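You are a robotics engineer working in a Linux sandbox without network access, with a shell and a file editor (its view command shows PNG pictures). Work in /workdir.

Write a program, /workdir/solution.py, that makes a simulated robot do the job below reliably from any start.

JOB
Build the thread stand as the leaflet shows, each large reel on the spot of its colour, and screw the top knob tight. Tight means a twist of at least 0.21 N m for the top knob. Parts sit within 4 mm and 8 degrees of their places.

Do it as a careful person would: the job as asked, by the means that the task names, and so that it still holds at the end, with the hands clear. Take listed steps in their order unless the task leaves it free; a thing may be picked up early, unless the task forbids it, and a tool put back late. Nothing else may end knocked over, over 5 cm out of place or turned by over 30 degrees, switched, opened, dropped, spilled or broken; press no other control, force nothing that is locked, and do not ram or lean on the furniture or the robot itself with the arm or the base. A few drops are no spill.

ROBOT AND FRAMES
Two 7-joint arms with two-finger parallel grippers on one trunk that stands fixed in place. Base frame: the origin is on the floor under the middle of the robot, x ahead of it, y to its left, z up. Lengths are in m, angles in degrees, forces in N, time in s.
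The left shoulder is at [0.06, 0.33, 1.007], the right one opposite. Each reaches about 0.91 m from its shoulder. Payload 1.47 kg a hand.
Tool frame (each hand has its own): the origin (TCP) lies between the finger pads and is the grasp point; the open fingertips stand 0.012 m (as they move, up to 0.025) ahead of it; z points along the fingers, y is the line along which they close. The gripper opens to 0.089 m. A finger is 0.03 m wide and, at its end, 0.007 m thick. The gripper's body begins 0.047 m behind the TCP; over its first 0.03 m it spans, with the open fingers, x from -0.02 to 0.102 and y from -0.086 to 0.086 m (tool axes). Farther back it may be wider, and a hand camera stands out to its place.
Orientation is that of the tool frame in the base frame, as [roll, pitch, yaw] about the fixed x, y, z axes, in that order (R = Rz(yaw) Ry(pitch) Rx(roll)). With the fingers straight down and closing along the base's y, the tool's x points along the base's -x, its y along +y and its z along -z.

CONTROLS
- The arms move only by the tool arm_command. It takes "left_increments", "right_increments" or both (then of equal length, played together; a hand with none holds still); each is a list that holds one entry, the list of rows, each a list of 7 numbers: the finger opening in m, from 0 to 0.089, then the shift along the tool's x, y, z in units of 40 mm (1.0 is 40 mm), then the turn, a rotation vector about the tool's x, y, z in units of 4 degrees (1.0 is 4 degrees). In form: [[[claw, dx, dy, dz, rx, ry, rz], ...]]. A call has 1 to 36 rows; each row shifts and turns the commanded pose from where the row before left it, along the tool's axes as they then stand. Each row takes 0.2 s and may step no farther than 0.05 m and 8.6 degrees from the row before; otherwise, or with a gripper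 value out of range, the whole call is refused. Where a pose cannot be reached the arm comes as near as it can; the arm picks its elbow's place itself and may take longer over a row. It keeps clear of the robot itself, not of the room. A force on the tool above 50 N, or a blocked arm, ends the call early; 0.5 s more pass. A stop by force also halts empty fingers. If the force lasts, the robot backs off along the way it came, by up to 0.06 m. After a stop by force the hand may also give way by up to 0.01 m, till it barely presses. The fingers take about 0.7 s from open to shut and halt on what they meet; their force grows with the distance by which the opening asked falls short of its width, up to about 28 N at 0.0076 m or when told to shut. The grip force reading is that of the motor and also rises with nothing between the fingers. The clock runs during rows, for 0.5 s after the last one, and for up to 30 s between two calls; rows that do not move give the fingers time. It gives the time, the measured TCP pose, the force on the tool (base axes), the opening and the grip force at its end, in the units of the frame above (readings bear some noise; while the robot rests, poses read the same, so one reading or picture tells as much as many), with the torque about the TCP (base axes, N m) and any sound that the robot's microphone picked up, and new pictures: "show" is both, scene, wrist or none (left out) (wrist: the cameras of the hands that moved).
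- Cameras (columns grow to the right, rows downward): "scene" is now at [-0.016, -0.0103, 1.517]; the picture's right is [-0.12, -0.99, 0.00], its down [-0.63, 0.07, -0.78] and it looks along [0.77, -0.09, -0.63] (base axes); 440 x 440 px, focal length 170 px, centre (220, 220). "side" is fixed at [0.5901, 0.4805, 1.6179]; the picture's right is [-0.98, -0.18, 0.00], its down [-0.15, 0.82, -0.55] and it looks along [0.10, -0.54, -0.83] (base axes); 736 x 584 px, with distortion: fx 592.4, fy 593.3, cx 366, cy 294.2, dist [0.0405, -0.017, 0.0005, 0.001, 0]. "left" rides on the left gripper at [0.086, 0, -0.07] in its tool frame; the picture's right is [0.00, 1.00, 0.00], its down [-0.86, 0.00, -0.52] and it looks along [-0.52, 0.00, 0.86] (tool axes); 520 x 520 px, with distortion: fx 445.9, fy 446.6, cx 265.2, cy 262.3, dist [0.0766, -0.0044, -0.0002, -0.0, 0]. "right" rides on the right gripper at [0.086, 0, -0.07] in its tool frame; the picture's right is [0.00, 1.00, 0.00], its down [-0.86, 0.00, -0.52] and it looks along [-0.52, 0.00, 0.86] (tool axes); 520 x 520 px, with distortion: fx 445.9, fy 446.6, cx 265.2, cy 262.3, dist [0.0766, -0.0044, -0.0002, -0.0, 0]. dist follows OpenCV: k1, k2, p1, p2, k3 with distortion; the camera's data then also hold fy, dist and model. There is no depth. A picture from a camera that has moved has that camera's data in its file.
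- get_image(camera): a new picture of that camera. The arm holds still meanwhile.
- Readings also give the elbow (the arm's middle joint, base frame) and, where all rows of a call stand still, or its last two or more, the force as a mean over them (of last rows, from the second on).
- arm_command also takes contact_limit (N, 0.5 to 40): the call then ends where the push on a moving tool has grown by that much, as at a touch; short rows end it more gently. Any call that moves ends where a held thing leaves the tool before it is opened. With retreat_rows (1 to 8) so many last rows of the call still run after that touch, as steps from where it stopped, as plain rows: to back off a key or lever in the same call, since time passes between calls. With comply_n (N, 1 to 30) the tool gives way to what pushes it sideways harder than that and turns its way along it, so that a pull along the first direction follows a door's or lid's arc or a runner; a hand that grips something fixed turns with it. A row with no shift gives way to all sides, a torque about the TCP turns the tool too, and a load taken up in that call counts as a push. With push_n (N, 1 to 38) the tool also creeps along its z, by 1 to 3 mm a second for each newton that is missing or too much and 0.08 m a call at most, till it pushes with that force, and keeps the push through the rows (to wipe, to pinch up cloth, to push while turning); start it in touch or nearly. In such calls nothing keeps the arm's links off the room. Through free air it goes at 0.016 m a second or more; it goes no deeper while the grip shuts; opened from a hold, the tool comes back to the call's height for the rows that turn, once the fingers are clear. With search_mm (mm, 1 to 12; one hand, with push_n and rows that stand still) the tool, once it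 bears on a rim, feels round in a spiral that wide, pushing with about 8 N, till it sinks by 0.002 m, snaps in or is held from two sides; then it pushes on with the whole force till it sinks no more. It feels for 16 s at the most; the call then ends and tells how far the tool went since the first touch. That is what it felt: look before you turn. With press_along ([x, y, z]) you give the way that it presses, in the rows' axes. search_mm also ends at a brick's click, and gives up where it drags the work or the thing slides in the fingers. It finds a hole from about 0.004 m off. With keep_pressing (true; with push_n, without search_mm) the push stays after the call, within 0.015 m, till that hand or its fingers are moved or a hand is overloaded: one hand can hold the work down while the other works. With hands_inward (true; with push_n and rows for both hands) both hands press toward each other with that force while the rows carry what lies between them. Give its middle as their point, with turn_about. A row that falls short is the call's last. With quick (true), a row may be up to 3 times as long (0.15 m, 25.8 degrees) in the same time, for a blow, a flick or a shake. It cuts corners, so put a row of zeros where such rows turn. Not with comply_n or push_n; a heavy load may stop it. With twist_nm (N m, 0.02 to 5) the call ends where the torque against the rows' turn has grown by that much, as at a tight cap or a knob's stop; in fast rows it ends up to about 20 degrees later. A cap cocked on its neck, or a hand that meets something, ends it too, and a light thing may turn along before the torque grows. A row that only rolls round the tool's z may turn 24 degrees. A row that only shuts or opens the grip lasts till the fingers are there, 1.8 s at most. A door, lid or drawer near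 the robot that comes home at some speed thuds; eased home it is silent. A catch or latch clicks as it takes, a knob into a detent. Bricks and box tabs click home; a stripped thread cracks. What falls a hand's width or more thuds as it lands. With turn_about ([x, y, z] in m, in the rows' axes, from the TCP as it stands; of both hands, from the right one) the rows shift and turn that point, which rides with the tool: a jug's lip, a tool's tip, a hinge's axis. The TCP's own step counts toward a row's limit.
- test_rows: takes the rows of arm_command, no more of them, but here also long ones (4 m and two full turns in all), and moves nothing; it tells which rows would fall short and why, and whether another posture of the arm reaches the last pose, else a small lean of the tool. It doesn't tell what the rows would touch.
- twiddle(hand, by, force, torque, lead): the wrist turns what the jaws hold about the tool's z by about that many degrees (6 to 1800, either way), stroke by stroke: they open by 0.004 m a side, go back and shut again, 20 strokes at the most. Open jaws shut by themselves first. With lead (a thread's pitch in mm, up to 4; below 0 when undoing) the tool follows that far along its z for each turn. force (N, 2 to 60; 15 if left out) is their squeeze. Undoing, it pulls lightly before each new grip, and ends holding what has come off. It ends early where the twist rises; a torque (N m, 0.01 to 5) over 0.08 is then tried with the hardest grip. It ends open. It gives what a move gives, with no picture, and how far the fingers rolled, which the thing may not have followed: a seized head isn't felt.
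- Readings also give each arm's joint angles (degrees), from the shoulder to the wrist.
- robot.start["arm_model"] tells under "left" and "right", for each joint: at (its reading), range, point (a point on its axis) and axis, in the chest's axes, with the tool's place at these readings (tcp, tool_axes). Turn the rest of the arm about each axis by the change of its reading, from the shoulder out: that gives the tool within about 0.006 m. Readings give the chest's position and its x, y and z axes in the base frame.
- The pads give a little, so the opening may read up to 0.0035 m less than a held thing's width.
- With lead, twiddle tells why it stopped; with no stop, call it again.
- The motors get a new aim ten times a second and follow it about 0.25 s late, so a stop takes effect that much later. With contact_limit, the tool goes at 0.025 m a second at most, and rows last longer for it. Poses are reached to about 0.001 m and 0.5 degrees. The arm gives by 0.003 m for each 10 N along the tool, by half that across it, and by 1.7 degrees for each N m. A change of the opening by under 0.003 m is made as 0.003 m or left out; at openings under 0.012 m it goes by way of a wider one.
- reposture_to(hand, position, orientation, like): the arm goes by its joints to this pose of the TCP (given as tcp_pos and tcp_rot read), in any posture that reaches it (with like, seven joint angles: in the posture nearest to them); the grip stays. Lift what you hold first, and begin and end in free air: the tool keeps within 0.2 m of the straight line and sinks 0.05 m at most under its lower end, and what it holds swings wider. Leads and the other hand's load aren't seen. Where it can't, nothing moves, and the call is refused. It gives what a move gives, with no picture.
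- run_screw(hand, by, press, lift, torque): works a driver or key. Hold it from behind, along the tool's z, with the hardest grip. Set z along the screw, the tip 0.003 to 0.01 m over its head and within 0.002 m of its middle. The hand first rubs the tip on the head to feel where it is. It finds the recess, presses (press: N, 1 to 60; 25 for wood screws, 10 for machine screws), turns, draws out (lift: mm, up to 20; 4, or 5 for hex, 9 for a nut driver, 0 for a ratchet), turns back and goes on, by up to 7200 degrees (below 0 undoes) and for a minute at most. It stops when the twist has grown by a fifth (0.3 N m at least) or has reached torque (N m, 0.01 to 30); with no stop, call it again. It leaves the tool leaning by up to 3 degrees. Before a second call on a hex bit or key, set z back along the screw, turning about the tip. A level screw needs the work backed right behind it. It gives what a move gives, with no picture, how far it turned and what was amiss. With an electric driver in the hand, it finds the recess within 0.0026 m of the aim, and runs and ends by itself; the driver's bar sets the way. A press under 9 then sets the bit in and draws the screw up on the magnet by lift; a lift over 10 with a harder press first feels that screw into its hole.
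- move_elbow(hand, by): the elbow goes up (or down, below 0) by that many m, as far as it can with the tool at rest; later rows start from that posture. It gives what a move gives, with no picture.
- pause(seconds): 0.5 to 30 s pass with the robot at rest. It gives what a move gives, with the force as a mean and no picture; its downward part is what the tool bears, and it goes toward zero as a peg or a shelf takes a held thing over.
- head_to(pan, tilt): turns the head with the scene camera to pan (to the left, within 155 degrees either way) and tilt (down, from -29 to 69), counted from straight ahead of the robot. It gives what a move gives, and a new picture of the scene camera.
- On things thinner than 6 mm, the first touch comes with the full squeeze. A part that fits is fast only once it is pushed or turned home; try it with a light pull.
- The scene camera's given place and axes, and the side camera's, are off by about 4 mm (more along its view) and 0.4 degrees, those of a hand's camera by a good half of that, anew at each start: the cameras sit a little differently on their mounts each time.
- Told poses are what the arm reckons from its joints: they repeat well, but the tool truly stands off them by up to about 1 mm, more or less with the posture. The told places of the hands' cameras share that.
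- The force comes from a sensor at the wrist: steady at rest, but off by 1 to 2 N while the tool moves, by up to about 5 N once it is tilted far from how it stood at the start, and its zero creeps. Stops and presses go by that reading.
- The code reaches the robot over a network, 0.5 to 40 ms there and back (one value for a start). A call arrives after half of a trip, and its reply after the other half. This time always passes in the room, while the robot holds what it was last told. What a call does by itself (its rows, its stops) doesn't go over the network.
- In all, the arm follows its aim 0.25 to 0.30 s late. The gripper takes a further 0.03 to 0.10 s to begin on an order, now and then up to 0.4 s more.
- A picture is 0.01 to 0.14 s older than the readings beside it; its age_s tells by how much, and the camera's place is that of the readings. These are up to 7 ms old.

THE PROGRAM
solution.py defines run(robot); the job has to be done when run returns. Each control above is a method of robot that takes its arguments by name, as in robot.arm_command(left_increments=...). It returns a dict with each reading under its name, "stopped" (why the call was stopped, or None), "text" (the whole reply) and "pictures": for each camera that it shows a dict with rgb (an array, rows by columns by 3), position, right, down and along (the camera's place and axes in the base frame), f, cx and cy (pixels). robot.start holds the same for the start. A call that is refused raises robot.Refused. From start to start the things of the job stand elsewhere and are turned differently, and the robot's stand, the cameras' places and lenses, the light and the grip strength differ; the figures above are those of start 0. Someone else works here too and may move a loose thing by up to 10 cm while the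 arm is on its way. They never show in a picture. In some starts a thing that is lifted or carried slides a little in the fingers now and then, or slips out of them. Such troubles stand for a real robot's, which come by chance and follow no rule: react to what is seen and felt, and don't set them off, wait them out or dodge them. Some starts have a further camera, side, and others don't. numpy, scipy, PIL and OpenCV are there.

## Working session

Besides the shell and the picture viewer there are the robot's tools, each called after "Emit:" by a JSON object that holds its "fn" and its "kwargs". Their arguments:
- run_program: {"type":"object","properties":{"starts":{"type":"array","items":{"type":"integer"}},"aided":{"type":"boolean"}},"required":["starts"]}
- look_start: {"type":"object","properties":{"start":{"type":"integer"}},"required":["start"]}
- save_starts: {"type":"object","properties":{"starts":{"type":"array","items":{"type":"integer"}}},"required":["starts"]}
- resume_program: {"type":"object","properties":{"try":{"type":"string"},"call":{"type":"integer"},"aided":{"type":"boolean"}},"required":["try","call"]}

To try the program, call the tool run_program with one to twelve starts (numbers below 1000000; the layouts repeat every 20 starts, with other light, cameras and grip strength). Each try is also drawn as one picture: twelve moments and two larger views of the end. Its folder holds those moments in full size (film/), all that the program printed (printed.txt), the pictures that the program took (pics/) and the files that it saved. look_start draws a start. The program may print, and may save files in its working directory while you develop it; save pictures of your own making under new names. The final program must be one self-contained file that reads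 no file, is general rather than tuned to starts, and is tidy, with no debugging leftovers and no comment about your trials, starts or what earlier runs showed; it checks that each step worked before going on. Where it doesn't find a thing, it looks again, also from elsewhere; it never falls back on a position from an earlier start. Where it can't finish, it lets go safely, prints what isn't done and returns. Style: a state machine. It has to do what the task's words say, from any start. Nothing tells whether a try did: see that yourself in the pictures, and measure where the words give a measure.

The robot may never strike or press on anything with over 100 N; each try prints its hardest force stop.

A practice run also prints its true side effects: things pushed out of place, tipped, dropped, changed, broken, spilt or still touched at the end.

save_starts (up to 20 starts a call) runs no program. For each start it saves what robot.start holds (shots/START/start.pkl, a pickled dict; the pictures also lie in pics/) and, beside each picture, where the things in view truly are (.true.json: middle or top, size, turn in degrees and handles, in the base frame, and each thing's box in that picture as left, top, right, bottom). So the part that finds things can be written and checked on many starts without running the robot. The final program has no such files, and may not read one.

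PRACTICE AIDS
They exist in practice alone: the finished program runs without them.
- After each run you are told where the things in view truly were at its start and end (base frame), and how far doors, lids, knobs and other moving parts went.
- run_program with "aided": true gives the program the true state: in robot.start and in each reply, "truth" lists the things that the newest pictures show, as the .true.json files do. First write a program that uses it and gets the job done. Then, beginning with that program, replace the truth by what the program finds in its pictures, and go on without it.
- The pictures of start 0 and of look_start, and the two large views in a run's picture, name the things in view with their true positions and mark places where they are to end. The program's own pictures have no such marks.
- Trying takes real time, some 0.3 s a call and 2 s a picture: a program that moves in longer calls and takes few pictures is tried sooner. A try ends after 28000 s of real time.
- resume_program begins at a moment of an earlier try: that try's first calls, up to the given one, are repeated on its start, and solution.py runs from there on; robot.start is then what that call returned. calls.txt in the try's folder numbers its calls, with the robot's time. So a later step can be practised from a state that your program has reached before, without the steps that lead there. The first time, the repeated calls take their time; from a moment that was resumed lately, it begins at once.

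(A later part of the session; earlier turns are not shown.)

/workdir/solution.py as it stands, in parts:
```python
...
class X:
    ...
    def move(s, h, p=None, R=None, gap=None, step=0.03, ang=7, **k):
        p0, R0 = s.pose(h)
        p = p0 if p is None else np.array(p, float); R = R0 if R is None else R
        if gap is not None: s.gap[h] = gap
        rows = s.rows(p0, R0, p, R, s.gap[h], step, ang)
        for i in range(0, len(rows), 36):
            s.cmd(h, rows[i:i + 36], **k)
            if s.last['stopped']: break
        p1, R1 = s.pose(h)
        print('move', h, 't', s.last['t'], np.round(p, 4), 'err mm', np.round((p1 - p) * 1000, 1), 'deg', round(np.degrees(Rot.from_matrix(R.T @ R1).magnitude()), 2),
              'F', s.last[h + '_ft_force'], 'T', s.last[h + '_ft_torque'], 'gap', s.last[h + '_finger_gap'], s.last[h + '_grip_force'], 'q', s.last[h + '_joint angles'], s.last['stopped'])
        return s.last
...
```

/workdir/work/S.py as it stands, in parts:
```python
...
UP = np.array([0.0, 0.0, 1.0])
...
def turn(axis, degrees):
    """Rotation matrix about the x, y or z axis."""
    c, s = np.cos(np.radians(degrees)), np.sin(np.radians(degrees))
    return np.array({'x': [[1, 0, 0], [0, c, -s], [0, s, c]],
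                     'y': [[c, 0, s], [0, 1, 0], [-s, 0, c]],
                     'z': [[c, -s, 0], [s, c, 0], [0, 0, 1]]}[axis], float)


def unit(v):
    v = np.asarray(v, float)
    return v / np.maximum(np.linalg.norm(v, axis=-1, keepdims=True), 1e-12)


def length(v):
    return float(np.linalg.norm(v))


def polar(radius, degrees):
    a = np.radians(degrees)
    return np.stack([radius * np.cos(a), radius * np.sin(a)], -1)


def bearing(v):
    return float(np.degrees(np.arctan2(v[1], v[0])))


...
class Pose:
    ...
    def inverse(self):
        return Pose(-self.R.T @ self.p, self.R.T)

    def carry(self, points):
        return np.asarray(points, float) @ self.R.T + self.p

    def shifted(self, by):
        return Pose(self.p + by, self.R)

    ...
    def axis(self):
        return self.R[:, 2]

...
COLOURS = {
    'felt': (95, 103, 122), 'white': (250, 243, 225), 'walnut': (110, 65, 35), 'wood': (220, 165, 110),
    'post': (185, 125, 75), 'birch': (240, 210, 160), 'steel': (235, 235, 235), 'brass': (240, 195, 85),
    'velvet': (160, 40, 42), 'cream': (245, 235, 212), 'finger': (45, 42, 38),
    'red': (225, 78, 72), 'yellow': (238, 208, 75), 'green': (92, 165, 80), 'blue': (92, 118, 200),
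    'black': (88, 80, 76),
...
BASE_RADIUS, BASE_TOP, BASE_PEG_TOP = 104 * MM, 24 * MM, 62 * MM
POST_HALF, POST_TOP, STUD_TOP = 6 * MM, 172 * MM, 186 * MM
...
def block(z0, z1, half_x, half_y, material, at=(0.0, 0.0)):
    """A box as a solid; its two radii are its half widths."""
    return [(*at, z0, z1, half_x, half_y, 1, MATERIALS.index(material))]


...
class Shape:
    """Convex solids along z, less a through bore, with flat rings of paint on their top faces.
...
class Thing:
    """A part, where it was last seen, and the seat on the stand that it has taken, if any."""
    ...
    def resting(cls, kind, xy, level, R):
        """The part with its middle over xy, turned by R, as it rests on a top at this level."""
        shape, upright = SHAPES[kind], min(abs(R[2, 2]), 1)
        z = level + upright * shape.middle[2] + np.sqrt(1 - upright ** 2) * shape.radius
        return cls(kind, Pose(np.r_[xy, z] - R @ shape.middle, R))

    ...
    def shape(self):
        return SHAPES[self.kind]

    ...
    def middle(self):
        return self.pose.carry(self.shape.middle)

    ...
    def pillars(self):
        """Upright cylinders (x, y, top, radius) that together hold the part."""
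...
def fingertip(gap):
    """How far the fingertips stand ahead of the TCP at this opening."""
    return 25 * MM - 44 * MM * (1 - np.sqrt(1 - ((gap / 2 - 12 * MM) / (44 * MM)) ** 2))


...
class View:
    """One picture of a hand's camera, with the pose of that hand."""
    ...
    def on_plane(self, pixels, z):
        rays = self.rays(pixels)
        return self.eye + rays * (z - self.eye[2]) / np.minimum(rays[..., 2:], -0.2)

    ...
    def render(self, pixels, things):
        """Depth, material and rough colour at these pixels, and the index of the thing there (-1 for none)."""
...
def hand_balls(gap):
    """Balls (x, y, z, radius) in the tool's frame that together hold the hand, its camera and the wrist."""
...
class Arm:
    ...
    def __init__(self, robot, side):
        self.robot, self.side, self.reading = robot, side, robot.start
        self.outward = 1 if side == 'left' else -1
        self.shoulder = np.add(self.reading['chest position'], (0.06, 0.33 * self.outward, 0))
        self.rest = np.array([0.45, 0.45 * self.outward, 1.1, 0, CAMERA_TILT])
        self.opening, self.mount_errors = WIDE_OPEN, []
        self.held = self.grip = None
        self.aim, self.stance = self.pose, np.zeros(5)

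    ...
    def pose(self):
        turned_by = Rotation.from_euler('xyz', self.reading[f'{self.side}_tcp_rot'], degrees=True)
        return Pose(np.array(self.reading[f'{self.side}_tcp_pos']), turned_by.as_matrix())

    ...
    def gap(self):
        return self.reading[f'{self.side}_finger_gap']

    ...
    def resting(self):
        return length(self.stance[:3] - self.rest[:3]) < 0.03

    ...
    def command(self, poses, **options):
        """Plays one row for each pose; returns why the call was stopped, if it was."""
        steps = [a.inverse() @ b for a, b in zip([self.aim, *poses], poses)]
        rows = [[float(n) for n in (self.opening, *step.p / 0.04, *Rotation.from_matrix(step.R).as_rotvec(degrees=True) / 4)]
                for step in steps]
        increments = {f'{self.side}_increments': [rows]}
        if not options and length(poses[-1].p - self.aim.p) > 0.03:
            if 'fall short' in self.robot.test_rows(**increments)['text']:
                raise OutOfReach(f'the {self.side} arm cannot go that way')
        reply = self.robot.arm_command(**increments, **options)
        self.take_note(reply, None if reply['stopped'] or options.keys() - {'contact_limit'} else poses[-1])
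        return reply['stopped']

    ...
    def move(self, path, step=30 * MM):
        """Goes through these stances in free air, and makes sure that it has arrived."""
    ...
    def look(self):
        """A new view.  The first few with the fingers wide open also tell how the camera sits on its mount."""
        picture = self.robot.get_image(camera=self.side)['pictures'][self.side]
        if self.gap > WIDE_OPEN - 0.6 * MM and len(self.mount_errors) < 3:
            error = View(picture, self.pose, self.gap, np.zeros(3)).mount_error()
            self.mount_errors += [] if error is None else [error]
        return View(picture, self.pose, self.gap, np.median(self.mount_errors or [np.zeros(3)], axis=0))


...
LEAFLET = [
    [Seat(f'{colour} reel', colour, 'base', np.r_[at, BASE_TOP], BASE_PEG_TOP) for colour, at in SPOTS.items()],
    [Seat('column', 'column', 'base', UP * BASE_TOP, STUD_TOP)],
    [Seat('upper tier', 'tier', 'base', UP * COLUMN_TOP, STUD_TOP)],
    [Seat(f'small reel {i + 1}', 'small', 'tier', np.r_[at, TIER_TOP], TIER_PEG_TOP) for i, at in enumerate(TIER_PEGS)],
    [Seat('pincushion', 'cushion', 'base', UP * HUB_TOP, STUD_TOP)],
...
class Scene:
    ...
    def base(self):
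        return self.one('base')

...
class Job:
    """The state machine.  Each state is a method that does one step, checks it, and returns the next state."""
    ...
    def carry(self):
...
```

```bash
cd /workdir; cat work/dev.py; ls runs runs/006_start0 | head -120; cat work/e4.py | head -150
```

```text
import sys, glob, pickle, time, types
src = ''.join(open(f).read() for f in sorted(glob.glob('/workdir/src/*.py')))
open('/workdir/work/S.py', 'w').write(src)
sys.path.insert(0, '/workdir/work')
from S import *
def loadv(f):
    d = pickle.load(open(f, 'rb')); r = d['read']; P = d['pic']
    h = min(('left', 'right'), key=lambda h: length(np.array(r[h + '_tcp_pos']) - P['position']))
    v = View(P, Pose(np.array(r[h + '_tcp_pos']), Rotation.from_euler('xyz', r[h + '_tcp_rot'], degrees=True).as_matrix()), r[h + '_finger_gap'], np.array(d.get('mount', np.zeros(3))))
    v.rgb = P['rgb']
    return v
Z0 = 0.7487
def truth():
    L = [('red', .625, .205), ('yellow', .71, .13), ('green', .625, .13), ('blue', .71, .28), ('black', .71, .205), ('column', .765, -.37), ('tier', .73, -.255), ('cushion', .685, -.385), ('knob', .625, .28), ('base', .8, -.05)] + [('small', .605, -.205 - .06 * i) for i in range(4)]
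    return [Thing(k, Pose(np.array([x, y, Z0]))) for k, x, y in L]
def draw(v, things, others=(), k=2, crop=None):
    rgb = getattr(v, 'rgb', None); rgb = v.image.astype(np.uint8) if rgb is None else rgb
    im = cv2.resize(np.ascontiguousarray(rgb[:, :, ::-1]), None, fx=k, fy=k, interpolation=cv2.INTER_CUBIC)
    for t in things:
        e, _ = v.edges(t, [o for o in list(things) + list(others) if o is not t], 4)
        if not len(e.points): continue
        off, st = v.offsets(e, t.pose, 1.5)
        for p, o, s in zip(v.project(t.pose.carry(e.points)), off, st):
            cv2.circle(im, tuple(np.round(((p + .5) * k - .5) * 16).astype(int)), 16, (0, 255, 0) if s > 3 and abs(o) < 1.1 else (255, 0, 255), -1, cv2.LINE_AA, 4)
    if crop is not None:
        c, r = crop; c = np.clip(np.round(c * k).astype(int), r * k, 520 * k - r * k); im = im[c[1] - r * k:c[1] + r * k, c[0] - r * k:c[0] + r * k]
    return im
def sheet(ims, cols, name='/workdir/work/a.png', size=None):
    if size: ims = [cv2.resize(i, (size, size), interpolation=cv2.INTER_AREA) for i in ims]
    ims = list(ims)
    while len(ims) % cols: ims.append(np.zeros_like(ims[0]))
    cv2.imwrite(name, np.vstack([np.hstack(ims[i:i + cols]) for i in range(0, len(ims), cols)]))
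def calib(v,key):
    c=pickle.load(open('/workdir/work/cams.pkl','rb'))[key]
    v.eye=v.eye+v.axes.T@c[:3]; v.axes=Rotation.from_rotvec(c[3:]).as_matrix().T@v.axes; return v
def mounted(f,fc):
    m=loadv(fc).mount_error(); v=loadv(f); v.eye=v.eye+v.tool.R@m; return v
def desc(t): return '%s(%.0f,%.0f,%.1f;t%.0f y%.0f)'%(t.kind,t.middle[0]*1e3,t.middle[1]*1e3,(t.pose.p[2]-Z0)*1e3,t.tilt,t.pose.yaw if t.tilt<45 else bearing(t.pose.axis))
runs:
002_start6
003_start0
004_start0
005_start0
006_start0
007_start1
007_start2
007_start3
007_start4
007_start5
007_start6
007_start7
007_start8

runs/006_start0:
base_top.pkl
black_free.pkl
black_held.pkl
black_hover.pkl
black_pre.pkl
black_stuck.pkl
blue_free.pkl
blue_held.pkl
blue_hover.pkl
blue_pre.pkl
blue_stuck.pkl
calls.txt
column_free.pkl
column_held.pkl
column_hover.pkl
column_pre.pkl
column_stuck.pkl
cushion_free.pkl
cushion_held.pkl
cushion_hover.pkl
cushion_on.pkl
cushion_pre.pkl
cushion_stuck.pkl
film
film.png
green_free.pkl
green_held.pkl
green_hover.pkl
green_pre.pkl
green_stuck.pkl
knob0_free.pkl
knob0_held.pkl
knob0_hover.pkl
knob0_pre.pkl
pics
printed.txt
red_free.pkl
red_held.pkl
red_hover.pkl
red_pre.pkl
small0_free.pkl
small0_held.pkl
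small0_hover.pkl
small0_pre.pkl
small0_stuck.pkl
small1_free.pkl
small1_held.pkl
small1_hover.pkl
small1_pre.pkl
small1_stuck.pkl
small2_free.pkl
small2_held.pkl
small2_hover.pkl
small2_pre.pkl
small2_stuck.pkl
small3_free.pkl
small3_held.pkl
small3_hover.pkl
small3_pre.pkl
small3_stuck.pkl
solution.py
tier_free.pkl
tier_held.pkl
tier_hover.pkl
tier_on.pkl
tier_pre.pkl
tier_stuck.pkl
yellow_free.pkl
yellow_held.pkl
yellow_hover.pkl
yellow_pre.pkl
yellow_stuck.pkl
Z = 0.749
def gpose(xy, ztop, depth, yaw, tilt):
    t = np.radians(tilt); u = 0.010 * np.sin(t)
    v = min((0.0245 - u * np.sin(t)) / np.cos(t), (0.015 + u * np.cos(t)) / max(np.sin(t), 1e-6))
    d = np.array([np.cos(np.radians(yaw)), np.sin(np.radians(yaw))])
    return np.r_[np.array(xy) - u * d, ztop - depth + v], rot(yaw, tilt)
up = np.array([0, 0, 1.])
def pick(x, h, name, xy, H, w, depth, yaw, tilt, safe):
    print('pick', name)
    p, R = gpose(xy, Z + H, depth, yaw, tilt)
    x.move(h, np.r_[x.aim[h][0][:2], max(safe, x.aim[h][0][2])], quiet=True)
    x.move(h, np.r_[p[:2], safe], R, gap=w + 0.016, quiet=True)
    x.move(h, p + 0.04 * up, quiet=True)
    x.pic(h, name + '_pre')
    x.move(h, p, step=0.01, contact_limit=5)
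    x.move(h, gap=0.0, still=2)
    x.move(h, p + 0.02 * up, step=0.01)
    x.pic(h, name + '_held')
def place(x, h, name, xy, zseat, ztip, H, w, depth, yaw, tilt, safe, search=False):
    print('place', name)
    p, R = gpose(xy, Z + zseat + H, depth, yaw, tilt)
    x.move(h, np.r_[x.aim[h][0][:2], safe], quiet=True)
    x.move(h, np.r_[p[:2], safe], R, quiet=True)
    x.move(h, p + (ztip - zseat + 0.006) * up)
    x.pic(h, name + '_hover')
    r = x.move(h, p - 0.004 * up, step=0.005, contact_limit=4)
    if x.pose(h)[0][2] > p[2] + 0.005:
        x.pic(h, name + '_stuck')
        x.move(h, still=2, push_n=8, search_mm=4, press_along=list(map(float, R.T @ -up)))
        r = x.move(h, np.r_[x.aim[h][0][:2], p[2] - 0.004], step=0.005, contact_limit=4)
    print('   above seat', x.pose(h)[0][2] - p[2])
    x.move(h, gap=w + 0.012, still=1)
    x.pic(h, name + '_free')
    x.move(h, np.r_[x.aim[h][0][:2], safe] , quiet=True)
def run(robot):
    x = Y(robot)
    for h in ('left', 'right'):
        y = 0.3 if h == 'left' else -0.3
        x.last = robot.reposture_to(hand=h, position=[0.55, y, 1.05], orientation=list(Rot.from_matrix(rot(0, 30)).as_euler('xyz', degrees=True)), like=[0, 0, 0, 100, 0, 50, 0])
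        x.sync(h)
    B = np.array([0.665, -0.04])
    p, R = gpose([0.8, -0.05], Z + 0.125, 0.025, 0, 50)
    x.move('right', p + [-0.06, 0, 0.12], R, gap=0.04, quiet=True)
    x.move('right', p + [-0.06, 0, 0.0], quiet=True)
    x.move('right', p, step=0.01)
    x.move('right', gap=0, still=2)
    x.move('right', p + 0.004 * up, still=2)
    p2, R = gpose(B, Z + 0.125, 0.025, 0, 50)
    x.move('right', p2 + 0.004 * up, step=0.01)
    x.move('right', p2, still=2)
    x.move('right', gap=0.04, still=1)
    x.move('right', p2 + [-0.06, 0, 0.0], quiet=True)
    x.move('right', p2 + [-0.06, 0, 0.15], quiet=True)
    x.view('right', np.r_[B, 0.77], 0.36, 20, 31, 'base_top')
    peg = lambda a, r: B + r * np.array([np.cos(np.radians(a)), np.sin(np.radians(a))])
    pick(x, 'right', 'green', [0.625, 0.13], 0.05, 0.036, 0.025, 20, 47, 1.03)
    place(x, 'right', 'green', peg(-36, 0.078), 0.022, 0.06, 0.05, 0.036, 0.025, 60, 47, 1.03)
    x.move('right', [0.55, -0.3, 1.05], rot(0, 30), quiet=True)
    for n, xy, y0, a, y1, tilt in (('red', [0.625, 0.205], -10, 180, -30, 47), ('yellow', [0.71, 0.13], -10, 252, 0, 47), ('blue', [0.71, 0.28], 0, 36, -65, 30), ('black', [0.71, 0.205], -10, 108, -40, 47)):
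        pick(x, 'left', n, xy, 0.05, 0.036, 0.025, y0, tilt, 1.03 if n != 'yellow' else 1.0)
        place(x, 'left', n, peg(a, 0.078), 0.022, 0.06, 0.05, 0.036, 0.025, y1, tilt, 1.0)
    x.move('left', [0.55, 0.3, 1.05], rot(0, 30), quiet=True)
    pick(x, 'right', 'column', [0.765, -0.37], 0.075, 0.03, 0.022, 0, 47, 1.0)
    place(x, 'right', 'column', B, 0.022, 0.186, 0.075, 0.03, 0.022, 25, 47, 1.04)
    pick(x, 'right', 'tier', [0.73, -0.255], 0.038, 0.034, 0.018, 15, 47, 1.0)
    place(x, 'right', 'tier', B, 0.097, 0.186, 0.038, 0.034, 0.018, 15, 47, 1.02)
    x.view('right', np.r_[B, 0.86], 0.25, 20, 31, 'tier_on')
    for i, (a, y1) in enumerate(((0, 85), (90, 0), (270, 45), (180, 10))):
        pick(x, 'right', 'small%d' % i, [0.605, -0.205 - 0.06 * i], 0.034, 0.028, 0.02, 0, 35, 1.0)
        place(x, 'right', 'small%d' % i, peg(a, 0.0485), 0.113, 0.143, 0.034, 0.028, 0.02, y1, 35, 1.0)
    pick(x, 'right', 'cushion', [0.685, -0.385], 0.036, 0.054, 0.030, 0, 47, 1.0)
    place(x, 'right', 'cushion', B, 0.135, 0.186, 0.036, 0.054, 0.030, 0, 47, 1.0)
    x.view('right', np.r_[B, 0.9], 0.22, 20, 31, 'cushion_on')
    x.move('right', [0.55, -0.3, 1.05], rot(0, 30), quiet=True)
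    pick(x, 'left', 'knob0', [0.625, 0.28], 0.022, 0.028, 0.019, 0, 0, 0.9)
    place(x, 'left', 'knob0', [0.585, 0.12], 0.0, 0.01, 0.022, 0.028, 0.019, 60, 0, 0.84)
    x.move('left', [0.55, 0.3, 1.05], rot(0, 30), quiet=True)
    x.move('right', [0.55, -0.1, 1.05], rot(0, 30), quiet=True)
```

View /workdir/start0/pics/000_side.png

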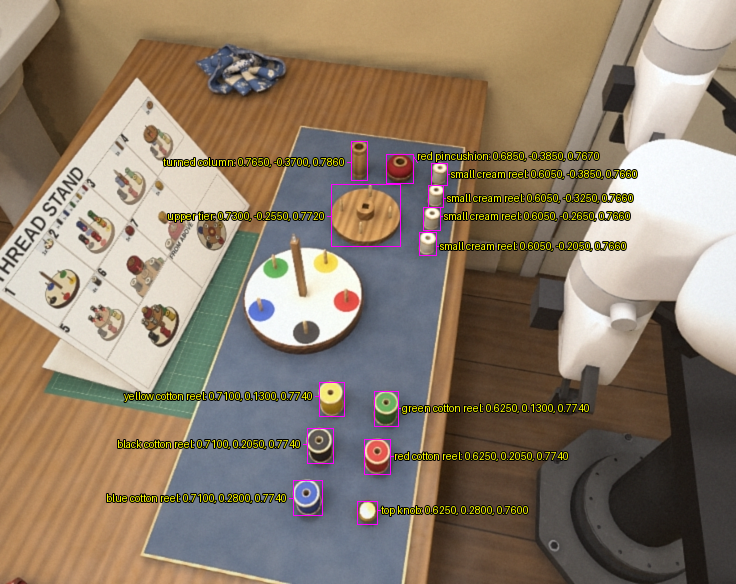

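```bash
cd /workdir; cat > build.sh <<'EOF'
#!/bin/bash
# build.sh        -> final solution.py
# build.sh dev    -> solution.py with the logging wrapper (work/devwrap.py) appended
cd /workdir
cat src/*.py > solution.py
if [ -n "$1" ]; then cat work/devwrap.py >> solution.py; fi
if [ -n "$2" ]; then cat "$2" >> solution.py; fi
python3 -m py_compile solution.py && wc -l solution.py
EOF
chmod +x build.sh
cat > work/devwrap.py <<'EOF'


# ================= DEV WRAPPER =================
import pickle, time, traceback, os
SAVE = True


def desc(t):
    return '%s(%.1f,%.1f,%.1f;t%.1f y%.0f)' % (t.kind, t.pose.p[0] * 1e3, t.pose.p[1] * 1e3, t.pose.p[2] * 1e3, t.tilt, t.pose.yaw if t.tilt < 45 else bearing(t.pose.axis))


class Logged:
    def __init__(self, robot):
        self._r, self.start, self.Refused = robot, robot.start, robot.Refused
        self.f = open('log.txt', 'w'); self.n = 0; self.t = robot.start['t']; self.job = None; self.state = ''; self.cpu = time.process_time()

    def log(self, *a):
        print(*a, file=self.f, flush=True)

    def __getattr__(self, name):
        fn = getattr(self._r, name)

        def call(**k):
            cpu = time.process_time() - self.cpu
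            w = time.time()
            try:
                r = fn(**k)
            except self.Refused as e:
                self.log('   REFUSED', name, str(e)[:300]); raise
            finally:
                self.cpu = time.process_time()
            self.n += 1
            w = time.time() - w
            if name == 'get_image':
                side = k['camera']
                self.log('   #%d pic %s cpu%.1f' % (self.n, side, cpu))
                if SAVE and self.job:
                    arm = [a for a in self.job.arms if a.side == side][0]
                    pic = dict(r['pictures'][side]); pic['png'] = cv2.imencode('.png', np.asarray(pic.pop('rgb')))[1]
                    pickle.dump({'pic': pic, 'read': {a: b for a, b in arm.reading.items() if a != 'pictures' and a != 'arm_model'},
                                 'side': side, 'mount': np.median(arm.mount_errors or [np.zeros(3)], axis=0), 'state': self.state,
                                 'things': [(t.kind, t.pose.p, t.pose.R, t.seat and t.seat.name, t is arm.held) for t in self.job.scene.things]},
                                open('p%04d_%s.pkl' % (self.n, self.state), 'wb'))
            elif name == 'test_rows':
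                if 'fall short' in r['text']:
                    self.log('   #%d test_rows: %s' % (self.n, r['text'][:400]))
            else:
                side = k.get('hand') or ('left' if 'left_increments' in k else 'right')
                rows = k.get(side + '_increments', [[]])[0]
                opts = {a: b for a, b in k.items() if 'increments' not in a and a not in ('hand', 'press_along', 'position', 'orientation', 'like')}
                self.t = r['t']
                f = lambda key, m=1, d=0: ','.join('%.*f' % (d, x * m) for x in r[side + '_' + key])
                self.log('   #%d t%.0f cpu%.1f w%.0f %s %s n%d %s -> p(%s) r(%s) gap%.1f F(%s) T(%s) J(%s) %s' % (
                    self.n, r['t'], cpu, w, name[:7], side[0], len(rows), opts or '', f('tcp_pos', 1e3, 1), f('tcp_rot', 1, 1), r[side + '_finger_gap'] * 1e3,
                    f('ft_force', 1, 1), f('ft_torque', 1, 2), f('joint angles'), 'STOP ' + r['stopped'] if r['stopped'] else ''))
                extra = [l for l in r['text'].split('\n') if not l.startswith(('t:', 'left_', 'right_', 'chest', 'head', 'stopped')) and l.strip()]
                if extra:
                    self.log('      | ' + ' | '.join(extra)[:500])
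            return r
        return call


def instrument(robot, job):
    robot.job = job
    for name in [n for n in STATES if hasattr(job, n)]:
        def wrapped(fn=getattr(job, name), name=name):
            m = job.move
            robot.state = name
            robot.log('== %s t%.0f %s' % (name, robot.t, '' if not m else '%s %s pitch%.0f -> %s %s' % (m.arm.side, desc(m.thing), m.pitch, m.goal.seat.name if m.goal.seat else '', desc(m.goal))))
            try:
                return fn()
            except Setback as e:
                robot.log('   SETBACK', e); raise
        setattr(job, name, wrapped)
    plain = View.fit

    def fit(self, thing, others, reach, leeway, windows=(4, 2.5, 1.5)):
        r = plain(self, thing, others, reach, leeway, windows)
        if len(windows) == 3 and robot.state not in ('survey', 'find_base') and (thing.kind in ('base', 'stud') or job.move and thing.kind == job.move.thing.kind or r.score < 0.55 or thing.seat):
            robot.log('      fit %s -> %s s%.2f n%d v%.2f' % (desc(thing), desc(Thing('', r.pose)), r.score, r.support, r.in_view))
        return r
    View.fit = fit


STATES = ('prepare find_base find_stand survey examine choose approach grasp draw carry align lower screw release recover inspect finish '
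          'start_thread tighten test_knob push_home seat_knob regrip').split()


def run(robot):
    robot = Logged(robot)
    job = Job(robot)
    instrument(robot, job)
    try:
        (globals().get('dev_run') or Job.run)(job)
    except Exception:
        robot.log(traceback.format_exc()); print(traceback.format_exc()[-900:])
    robot.log('END t%.0f' % robot.t, [desc(t) for t in job.scene.things])
    print('END t%.0f calls %d' % (robot.t, robot.n))
EOF
cat > work/mock.py <<'EOF'
"""Rough stand-in for the robot: python3 work/mock.py seed [slip=0.1] [shuffle=1] [mover=0.05] [slide=0.1]"""
import sys, os, glob, pickle, time, types
seed = int(sys.argv[1]); OPT = dict(a.split('=') for a in sys.argv[2:]); opt = lambda k, d=0: float(OPT.get(k, d))
os.makedirs('/tmp/mock/%d' % seed, exist_ok=True); os.chdir('/tmp/mock/%d' % seed)
for f in glob.glob('*'): os.remove(f)
src = ''.join(open(f).read() for f in sorted(glob.glob('/workdir/src/*.py'))) + open('/workdir/work/devwrap.py').read()
open('S.py', 'w').write(src); sys.path.insert(0, os.getcwd())
import S
from S import *
cv2.setNumThreads(1)
S.SAVE = bool(opt('save'))
rng = np.random.default_rng(seed); Z0 = 0.7487
class Refused(Exception): pass
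class Mock:
    Refused = Refused
    def __init__(s):
        L = [('base', .8, -.05), ('red', .625, .205), ('yellow', .71, .13), ('green', .625, .13), ('blue', .71, .28), ('black', .71, .205), ('column', .765, -.37), ('tier', .73, -.255), ('cushion', .685, -.385), ('knob', .625, .28)] + [('small', .605, -.205 - .06 * i) for i in range(4)]
        s.things = [Thing(k, Pose(np.array([x, y, Z0]))) for k, x, y in L]; s.base = s.things[0]
        if opt('shuffle'):
            s.base.pose = Pose(s.base.pose.p + np.r_[rng.uniform(-.03, .01), rng.uniform(-.03, .03), 0], turn('z', rng.uniform(-180, 180)))
            for t in s.things[1:]:
                s.shove(t, 0.04); t.pose.R = turn('z', rng.uniform(-180, 180))
        s.t = 0; s.aim = {'left': Pose(np.array([.43, .16, 1.06]), turn('y', 180)), 'right': Pose(np.array([.38, -.11, 1.1]), turn('y', 180))}
        s.err = {h: np.zeros(3) for h in s.aim}
        s.gap = {h: .0888 for h in s.aim}; s.held = {h: None for h in s.aim}; s.grip = {}
        s.mount = {h: rng.normal(0, 1, 3) * (1.5e-3, 1.1e-3, 2.4e-3) for h in s.aim}
        s.bias = {h: rng.normal(0, 0.5e-3, 3) for h in s.aim}
        s.turns = 0; s.threaded = False
        s.start = s.reply(); s.events = []
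    def note(s, *a):
        m = 'MOCK t%.0f ' % s.t + ' '.join(map(str, a))
        if not s.events or s.events[-1].split()[2:5] != m.split()[2:5]: print(m)
        s.events.append(m)
    def on_board(s, xy, m=0): return .56 + m < xy[0] < .92 - m and -.49 + m < xy[1] < .39 - m
    def shove(s, t, far):
        for _ in range(200):
            d = np.r_[polar(rng.uniform(far / 3, far), rng.uniform(0, 360)), 0]
            xy = (t.middle + d)[:2]
            if s.on_board(xy, t.shape.radius) and all(length(xy - o.middle[:2]) > t.shape.bound + o.shape.radius + .008 for o in s.things if o is not t and not o.seat):
                for o in ([t] + [o for o in s.things if o.seat] if t is s.base else [t]): o.pose = o.pose.shifted(d)
                return
    def true(s, h): return s.aim[h].shifted(s.err[h] + s.bias[h])
    def reply(s, stopped=None, text=''):
        r = {'t': s.t, 'stopped': stopped, 'text': text, 'chest position': [0, 0, 1.007], 'pictures': {}}
        for h in s.aim:
            r[h + '_tcp_pos'] = list(np.round(s.aim[h].p + s.err[h], 4)); r[h + '_tcp_rot'] = list(np.round(Rotation.from_matrix(s.aim[h].R).as_euler('xyz', degrees=True), 1))
            r[h + '_finger_gap'] = s.gap[h]; r[h + '_ft_force'] = [0, 0, 0]; r[h + '_ft_torque'] = [0, 0, 0]; r[h + '_joint angles'] = [0] * 7; r[h + '_elbow'] = [0.2, 0, 1.25]; r[h + '_grip_force'] = 0
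        return r
    def reach(s, h, P):
        sh = np.array([.06, .33 if h == 'left' else -.33, 1.007]); b = P.p - .247 * P.axis; i = sh - b
        return length(b + .076 * unit(i - (i @ P.axis) * P.axis) - sh) < .649
    def reposture_to(s, hand, position, orientation, like):
        s.aim[hand] = Pose(np.array(position), Rotation.from_euler('xyz', orientation, degrees=True).as_matrix()); s.t += 4; return s.reply()
    def step(s, P, row): return P @ Pose(np.array(row[1:4]) * .04, Rotation.from_rotvec(np.array(row[4:]) * 4, degrees=True).as_matrix())
    def test_rows(s, **k):
        h = 'left' if 'left_increments' in k else 'right'; P = s.aim[h]
        for row in k[h + '_increments'][0]:
            P = s.step(P, row)
            if not s.reach(h, P): return {'text': 'row would fall short'}
        return {'text': 'every row is in reach'}
    def targets(s, t):
        """(xy, tip z, seat z, play, seat) of pegs and the post"""
        out = []
        tier = next((o for o in s.things if o.kind == 'tier' and o is not t), None)
        for seat in sum(LEAFLET[:1] + LEAFLET[3:4], []):
            c = s.base if seat.carrier == 'base' else tier
            if c and not any(o.seat is seat for o in s.things if o is not t):
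                p = c.pose.carry(seat.at); out.append((p[:2], c.pose.p[2] + seat.tip, p[2], 2.6e-3, seat))
        top = max([Z0 + BASE_TOP] + [o.pose.p[2] + o.shape.height for o in s.things if o.seat and o.seat.on_post and o is not t])
        seat = next((q for q in sum(LEAFLET, []) if q.on_post and q.kind == t.kind), LEAFLET[1][0])
        out.append((s.base.pose.p[:2], Z0 + STUD_TOP - (.004 if t.kind == 'knob' else 0), top, {'tier': .9e-3, 'knob': 1.2e-3}.get(t.kind, 1.5e-3), seat))
        return out
    def support(s, t):
        """the z of t's lowest point at rest, and the target that it is on"""
        low = t.middle[2] - abs(t.pose.axis[2]) * t.shape.middle[2] - np.sqrt(max(0, 1 - t.pose.axis[2] ** 2)) * t.shape.radius * (t.tilt > 10)
        xy = t.pose.p[:2] if t.tilt < 10 else t.middle[:2]
        if t.tilt < 10:
            for tg in s.targets(t):
                if length(xy - tg[0]) < tg[3] or (getattr(t, 'on', None) is tg[4] and low < tg[1]):
                    t.on = tg[4] if low < tg[1] else None
                    return low, (tg[1] if t.kind == 'knob' and not s.threaded else tg[2]), tg
        t.on = None
        z = Z0 if s.on_board(xy) else Z0 - .009 if xy[0] > .53 else 0
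        for o in s.things:
            if o is not t:
                for x, y, top, r in o.pillars():
                    if length(xy - (x, y)) < r + t.shape.radius - .001: z = max(z, top)
        return low, z, None
    def hand_hits(s, h):
        P = s.true(h); B = hand_balls(s.gap[h]); C = P.carry(B[:, :3]); R = B[:, 3] - 1e-3
        if (C[:, 2] - R < Z0).any(): return 'board'
        for o in s.things:
            if o is s.held[h] or length((o.middle - P.p)[:2]) > .4: continue
            for x, y, top, r in o.pillars():
                d = np.hypot(np.maximum(np.hypot(C[:, 0] - x, C[:, 1] - y) - r + (2.6e-3 if o is s.base and r < .01 else 0), 0), np.maximum(C[:, 2] - top, 0))
                if (d < R - (o.tilt > 10) * 4e-3).any(): return o.kind
        o = 'left' if h == 'right' else 'right'; B2 = hand_balls(s.gap[o]); C2 = s.true(o).carry(B2[:, :3])
        if (np.linalg.norm(C[:, None] - C2, axis=-1) < R[:, None] + B2[:, 3]).any(): return 'other hand'
    def settle(s, t, fell=False):
        low, z, tg = s.support(t)
        if tg and not (fell and low > tg[1] + .01):
            yaw = s.base.pose.yaw + round((t.pose.yaw - s.base.pose.yaw) / 90) * 90 if t.kind == 'tier' else t.pose.yaw
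            t.pose = Pose(np.r_[tg[0], z], turn('z', yaw)); t.seat = tg[4]; return
        xy = t.middle[:2]
        if low - z < .015 and abs(z - Z0) < .01 or z == 0 or t.kind in ('tier', 'cushion', 'knob'):
            R = turn('z', t.pose.yaw) if t.tilt < 30 else turn('z', bearing(t.pose.axis)) @ turn('y', 90) if t.tilt < 150 else turn('x', 180)
            t.pose = Thing.resting(t.kind, xy, Z0, R).pose
            if z != Z0: s.shove(t, .12)
        else:
            t.pose = Thing.resting(t.kind, xy, Z0, turn('z', rng.uniform(0, 360)) @ turn('y', 90)).pose; s.shove(t, .12 if z > Z0 else .05)
        if low - z > .006 or z != Z0: s.note('dropped', desc(t))
    def fingers(s, h, want):
        t = s.held[h]
        if t and want > s.gap[h] + .001:
            s.held[h] = None
            if t is not s.base and not t.seat: s.settle(t)
        elif t: return
        elif want < s.gap[h] - .002:
            P = s.true(h); pad = P.carry(UP * .01)
            for t in s.things:
                a = t.pose.axis; near = t.pose.p + a * np.clip((pad - t.pose.p) @ a, 0, t.shape.top if t is s.base else t.shape.height); q = (near - pad) @ P.R
                if abs(q[0]) < .022 and abs(q[2]) < .026 and abs(q[1]) < s.gap[h] / 2 and want < t.shape.grip and not (t is s.base and any(o.seat and o.seat.on_post for o in s.things)):
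                    if t is not s.base and not t.seat: t.pose = t.pose.shifted(-q[1] * P.R[:, 1])
                    s.held[h] = t; s.grip[h] = P.inverse() @ t.pose; s.gap[h] = t.shape.grip - .001; s.t += .5
                    s.fate = rng.uniform(0, .4) if rng.random() < opt('slip') and t is not s.base else 9; s.slide = rng.uniform(0, .2) if rng.random() < opt('slide') else 9
                    return
        s.gap[h] = min(want, .0888)
    def put(s, h, P):
        old = s.aim[h]; s.aim[h] = P; t = s.held[h]
        if t is s.base or t and t.seat:
            for o in s.things:
                if o is s.base or o.seat: o.pose = o.pose.shifted((P.p - old.p) * (1, 1, 0))
        elif t: t.pose = s.true(h) @ s.grip[h]
    def arm_command(s, contact_limit=None, push_n=None, search_mm=None, press_along=None, show=None, **k):
        h = 'left' if 'left_increments' in k else 'right'; rows = k[h + '_increments'][0]; stopped = None
        if not 1 <= len(rows) <= 36: raise Refused('rows')
        for r in rows:
            if length(r[1:4]) * .04 > .05 or (length(r[4:]) * 4 > 8.6 and length(r[4:6]) > 1e-6) or not 0 <= r[0] <= .089: raise Refused('row too long %s' % r)
        if not any(s.held.values()) and len(rows) > 5 and rng.random() < opt('mover'):
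            t = rng.choice([o for o in s.things if not o.seat and (o is not s.base or opt('movebase'))]); s.shove(t, .1); s.note('moved', desc(t))
        if search_mm:
            t = s.held[h]; s.t += 8; s.note('search')
            for tg in s.targets(t) if t else []:
                d = tg[0] - t.pose.p[:2]
                if length(d) < search_mm * 1e-3 + tg[3]: s.put(h, s.aim[h].shifted(np.r_[d, -.004 * (t.kind != 'knob')]))
            return s.reply('it sank and bears again')
        for r in rows:
            s.fingers(h, r[0]); A = s.aim[h]; B = s.step(A, r); d = length(B.p - A.p)
            s.t += max(.2, d / .025) if contact_limit else .2
            if not s.reach(h, B): s.note('fell short'); stopped = 'fell short'; break
            n = max(1, int(d / (.001 if contact_limit else .01)))
            for i in range(1, n + 1):
                s.put(h, s.step(A, np.array(r) * i / n) if i < n else B); t = s.held[h]
                hit = s.hand_hits(h) if d > 0 or length(r[4:]) > 0 else None
                if t and t is not s.base and not t.seat and d > 0:
                    low, z, _ = s.support(t)
                    if low < z - (.0003 if contact_limit else .002): hit = hit or 'seat'
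                    s.fate -= d / n; s.slide -= d / n
                    if s.slide < 0 and low > z + .008:
                        s.slide = 9; s.note('slid', t.kind); c = Pose(UP * .01); s.grip[h] = (c @ Pose(np.zeros(3), turn('y', rng.normal(0, 4))) @ c.inverse() @ s.grip[h]).shifted(-rng.uniform(0, .004) * s.aim[h].R[2])
                    if s.fate < 0 and not contact_limit:
                        s.note('slip', t.kind); s.held[h] = None; s.gap[h] = 0.0; s.settle(t, True); stopped = 'the held thing left the tool'; break
                if hit and contact_limit:
                    if hit != 'seat': s.note('touch', hit)
                    stopped = 'the force on the tool changed by as much as was asked'; break
                if hit: s.note('COLLISION', h, hit, t and t.kind)
            if stopped: break
        if any(length(r[1:4]) > 0 for r in rows):
            s.err[h] = rng.normal(0, .00025, 3); s.put(h, s.aim[h])
        s.t += .5
        return s.reply(stopped)
    def twiddle(s, hand, by, force=15, torque=None, lead=0):
        t = s.held[hand] or next(o for o in s.things if o.kind == 'knob'); s.t += 20
        low, z, tg = s.support(t)
        s.held[hand] = None; s.gap[hand] = .036
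        if not tg: s.settle(t); return s.reply(None, 'rolled')
        s.threaded = True; s.aim[hand] = s.aim[hand].shifted(UP * (tg[2] - low)); s.settle(t)
        return s.reply('the twist rose', 'the twist rose')
    def pause(s, seconds): s.t += seconds; return s.reply()
    def get_image(s, camera):
        h = camera; axes = np.array([[0, 1, 0], [-.857, 0, -.515], [-.515, 0, .857]])
        def cam(P): return dict(zip(('right', 'down', 'along'), axes @ P.R.T), position=P.carry([.086, 0, -.07]), f=445.9, fy=446.6, cx=265.2, cy=262.3, dist=[.0766, -.0044, 0, 0, 0], rgb=np.zeros((520, 520, 3)))
        v = View(cam(s.true(h)), s.true(h), s.gap[h], s.mount[h]); g = s.gap[h]; tip = fingertip(g)
        v.fingers = Shape(sum([block(tip - .07, tip - .0014, .0137, .0037, 'finger', (0, sd * (g / 2 + .0035))) + block(tip - .07, tip - .033, .014, .010, 'finger', (0, sd * (g / 2 + .017))) for sd in (-1, 1)], []))
        px = np.stack(np.meshgrid(np.arange(520.), np.arange(520.)), -1).reshape(-1, 2); px = px + rng.uniform(-.45, .45, px.shape)
        _, _, col, own = v.render(px, s.things); q = v.on_plane(px, Z0)
        felt = (q[:, 0] > .56) & (q[:, 0] < .92) & (q[:, 1] > -.49) & (q[:, 1] < .39)
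        col = np.where((own < 0)[:, None], np.where(felt[:, None], COLOURS['felt'], (170, 115, 65)), col).reshape(520, 520, 3)
        im = np.clip(cv2.GaussianBlur(col.astype(np.float32), (0, 0), .7) + rng.normal(0, 2, col.shape), 0, 255).astype(np.uint8)
        return {'pictures': {h: dict(cam(s.aim[h].shifted(s.err[h])), rgb=im)}}
m = Mock(); w = time.time()
run(m)
ok = all(t.seat and t.seat.kind == t.kind for t in m.things[1:])
print('RESULT seed', seed, 'OK' if ok else 'FAIL ' + ' '.join(desc(t) for t in m.things[1:] if not t.seat), 'wall %.0f' % (time.time() - w))
EOF
export OMP_NUM_THREADS=1 OPENBLAS_NUM_THREADS=1; timeout 550 python3 work/mock.py 1 save=1; tail -20 /tmp/mock/1/log.txt
```

```text
The green reel is in place.
The yellow reel is in place.
The red reel is in place.
The black reel is in place.
The blue reel is in place.
The column is in place.
The upper tier is in place.
The small reel 1 is in place.
The small reel 4 is in place.
The small reel 2 is in place.
The small reel 3 is in place.
The pincushion is in place.
Setback: the right arm has no way there
Setback: the right arm has no way there
The top knob is in place.
The stand is built and its knob is tight.
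END t423 calls 287
RESULT seed 1 OK wall 52
== inspect t416 
   #284 t418 cpu0.0 w0 arm_com r n9  -> p(623.9,-67.9,1043.9) r(-180.0,-31.0,30.0) gap88.8 F(0.0,0.0,0.0) T(0.00,0.00,0.00) J(0,0,0,0,0,0,0) 
   #285 pic right cpu0.0
      fit tier(656.7,-49.3,848.1;t0.0 y0) -> (656.9,-49.1,847.6;t0.0 y-0) s0.86 n199 v0.61
      fit tier(656.9,-49.1,848.1;t0.0 y-0) -> (656.9,-49.1,847.6;t0.1 y-0) s0.84 n196 v0.61
      fit yellow(632.9,-121.3,773.1;t0.0 y-0) -> (633.5,-121.2,773.1;t0.0 y-0) s0.97 n50 v0.31
      fit green(718.1,-94.0,773.1;t0.0 y-0) -> (718.1,-93.6,773.1;t0.0 y-0) s0.96 n55 v0.34
      fit red(580.8,-48.8,773.1;t0.0 y-0) -> (581.0,-49.2,773.0;t0.0 y-0) s0.91 n44 v0.29
      fit black(633.6,23.2,773.1;t0.0 y-0) -> (633.4,23.0,773.0;t0.0 y-0) s0.99 n51 v0.31
      fit blue(718.5,-4.7,773.1;t0.0 y-0) -> (718.2,-4.6,773.1;t0.0 y-0) s0.96 n55 v0.34
      fit cushion(656.8,-49.1,886.1;t0.0 y-0) -> (656.9,-49.2,886.9;t0.0 y-0) s1.00 n151 v0.54
      fit column(656.8,-49.1,773.1;t0.0 y-0) -> (656.8,-49.1,773.1;t0.0 y-0) s0.00 n0 v0.00
      fit small(656.9,-96.1,863.1;t0.0 y-0) -> (656.9,-96.2,862.6;t0.1 y-0) s0.94 n129 v0.88
      fit small(610.0,-49.0,863.1;t0.0 y-0) -> (609.8,-49.2,862.6;t0.1 y-0) s0.96 n127 v0.86
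      fit small(703.7,-49.3,863.1;t0.0 y-0) -> (704.0,-49.1,862.7;t0.0 y-0) s0.96 n132 v0.88
      fit small(657.0,-2.2,863.1;t0.0 y-0) -> (656.9,-2.1,862.8;t0.0 y-0) s0.97 n131 v0.87
      fit knob(656.8,-49.2,922.1;t0.0 y-0) -> (656.9,-49.1,921.6;t0.0 y-0) s1.00 n80 v1.00
== finish t418 
   #287 t423 cpu0.0 w0 arm_com r n19  -> p(450.1,-449.9,1100.3) r(-180.0,-31.0,-0.0) gap88.8 F(0.0,0.0,0.0) T(0.00,0.00,0.00) J(0,0,0,0,0,0,0) 
END t423 ['base(656.8,-49.1,749.1;t0.0 y-0)', 'tier(656.9,-49.1,848.1;t0.0 y-0)', 'yellow(632.9,-121.3,773.1;t0.0 y-0)', 'green(718.1,-94.0,773.1;t0.0 y-0)', 'red(580.8,-48.8,773.1;t0.0 y-0)', 'black(633.6,23.2,773.1;t0.0 y-0)', 'blue(718.5,-4.7,773.1;t0.0 y-0)', 'cushion(656.8,-49.1,886.1;t0.0 y-0)', 'column(656.8,-49.1,773.1;t0.0 y-0)', 'small(656.9,-96.1,863.1;t0.0 y-0)', 'small(610.0,-49.0,863.1;t0.0 y-0)', 'small(703.7,-49.3,863.1;t0.0 y-0)', 'small(657.0,-2.2,863.1;t0.0 y-0)', 'knob(656.8,-49.2,922.1;t0.0 y-0)']
```

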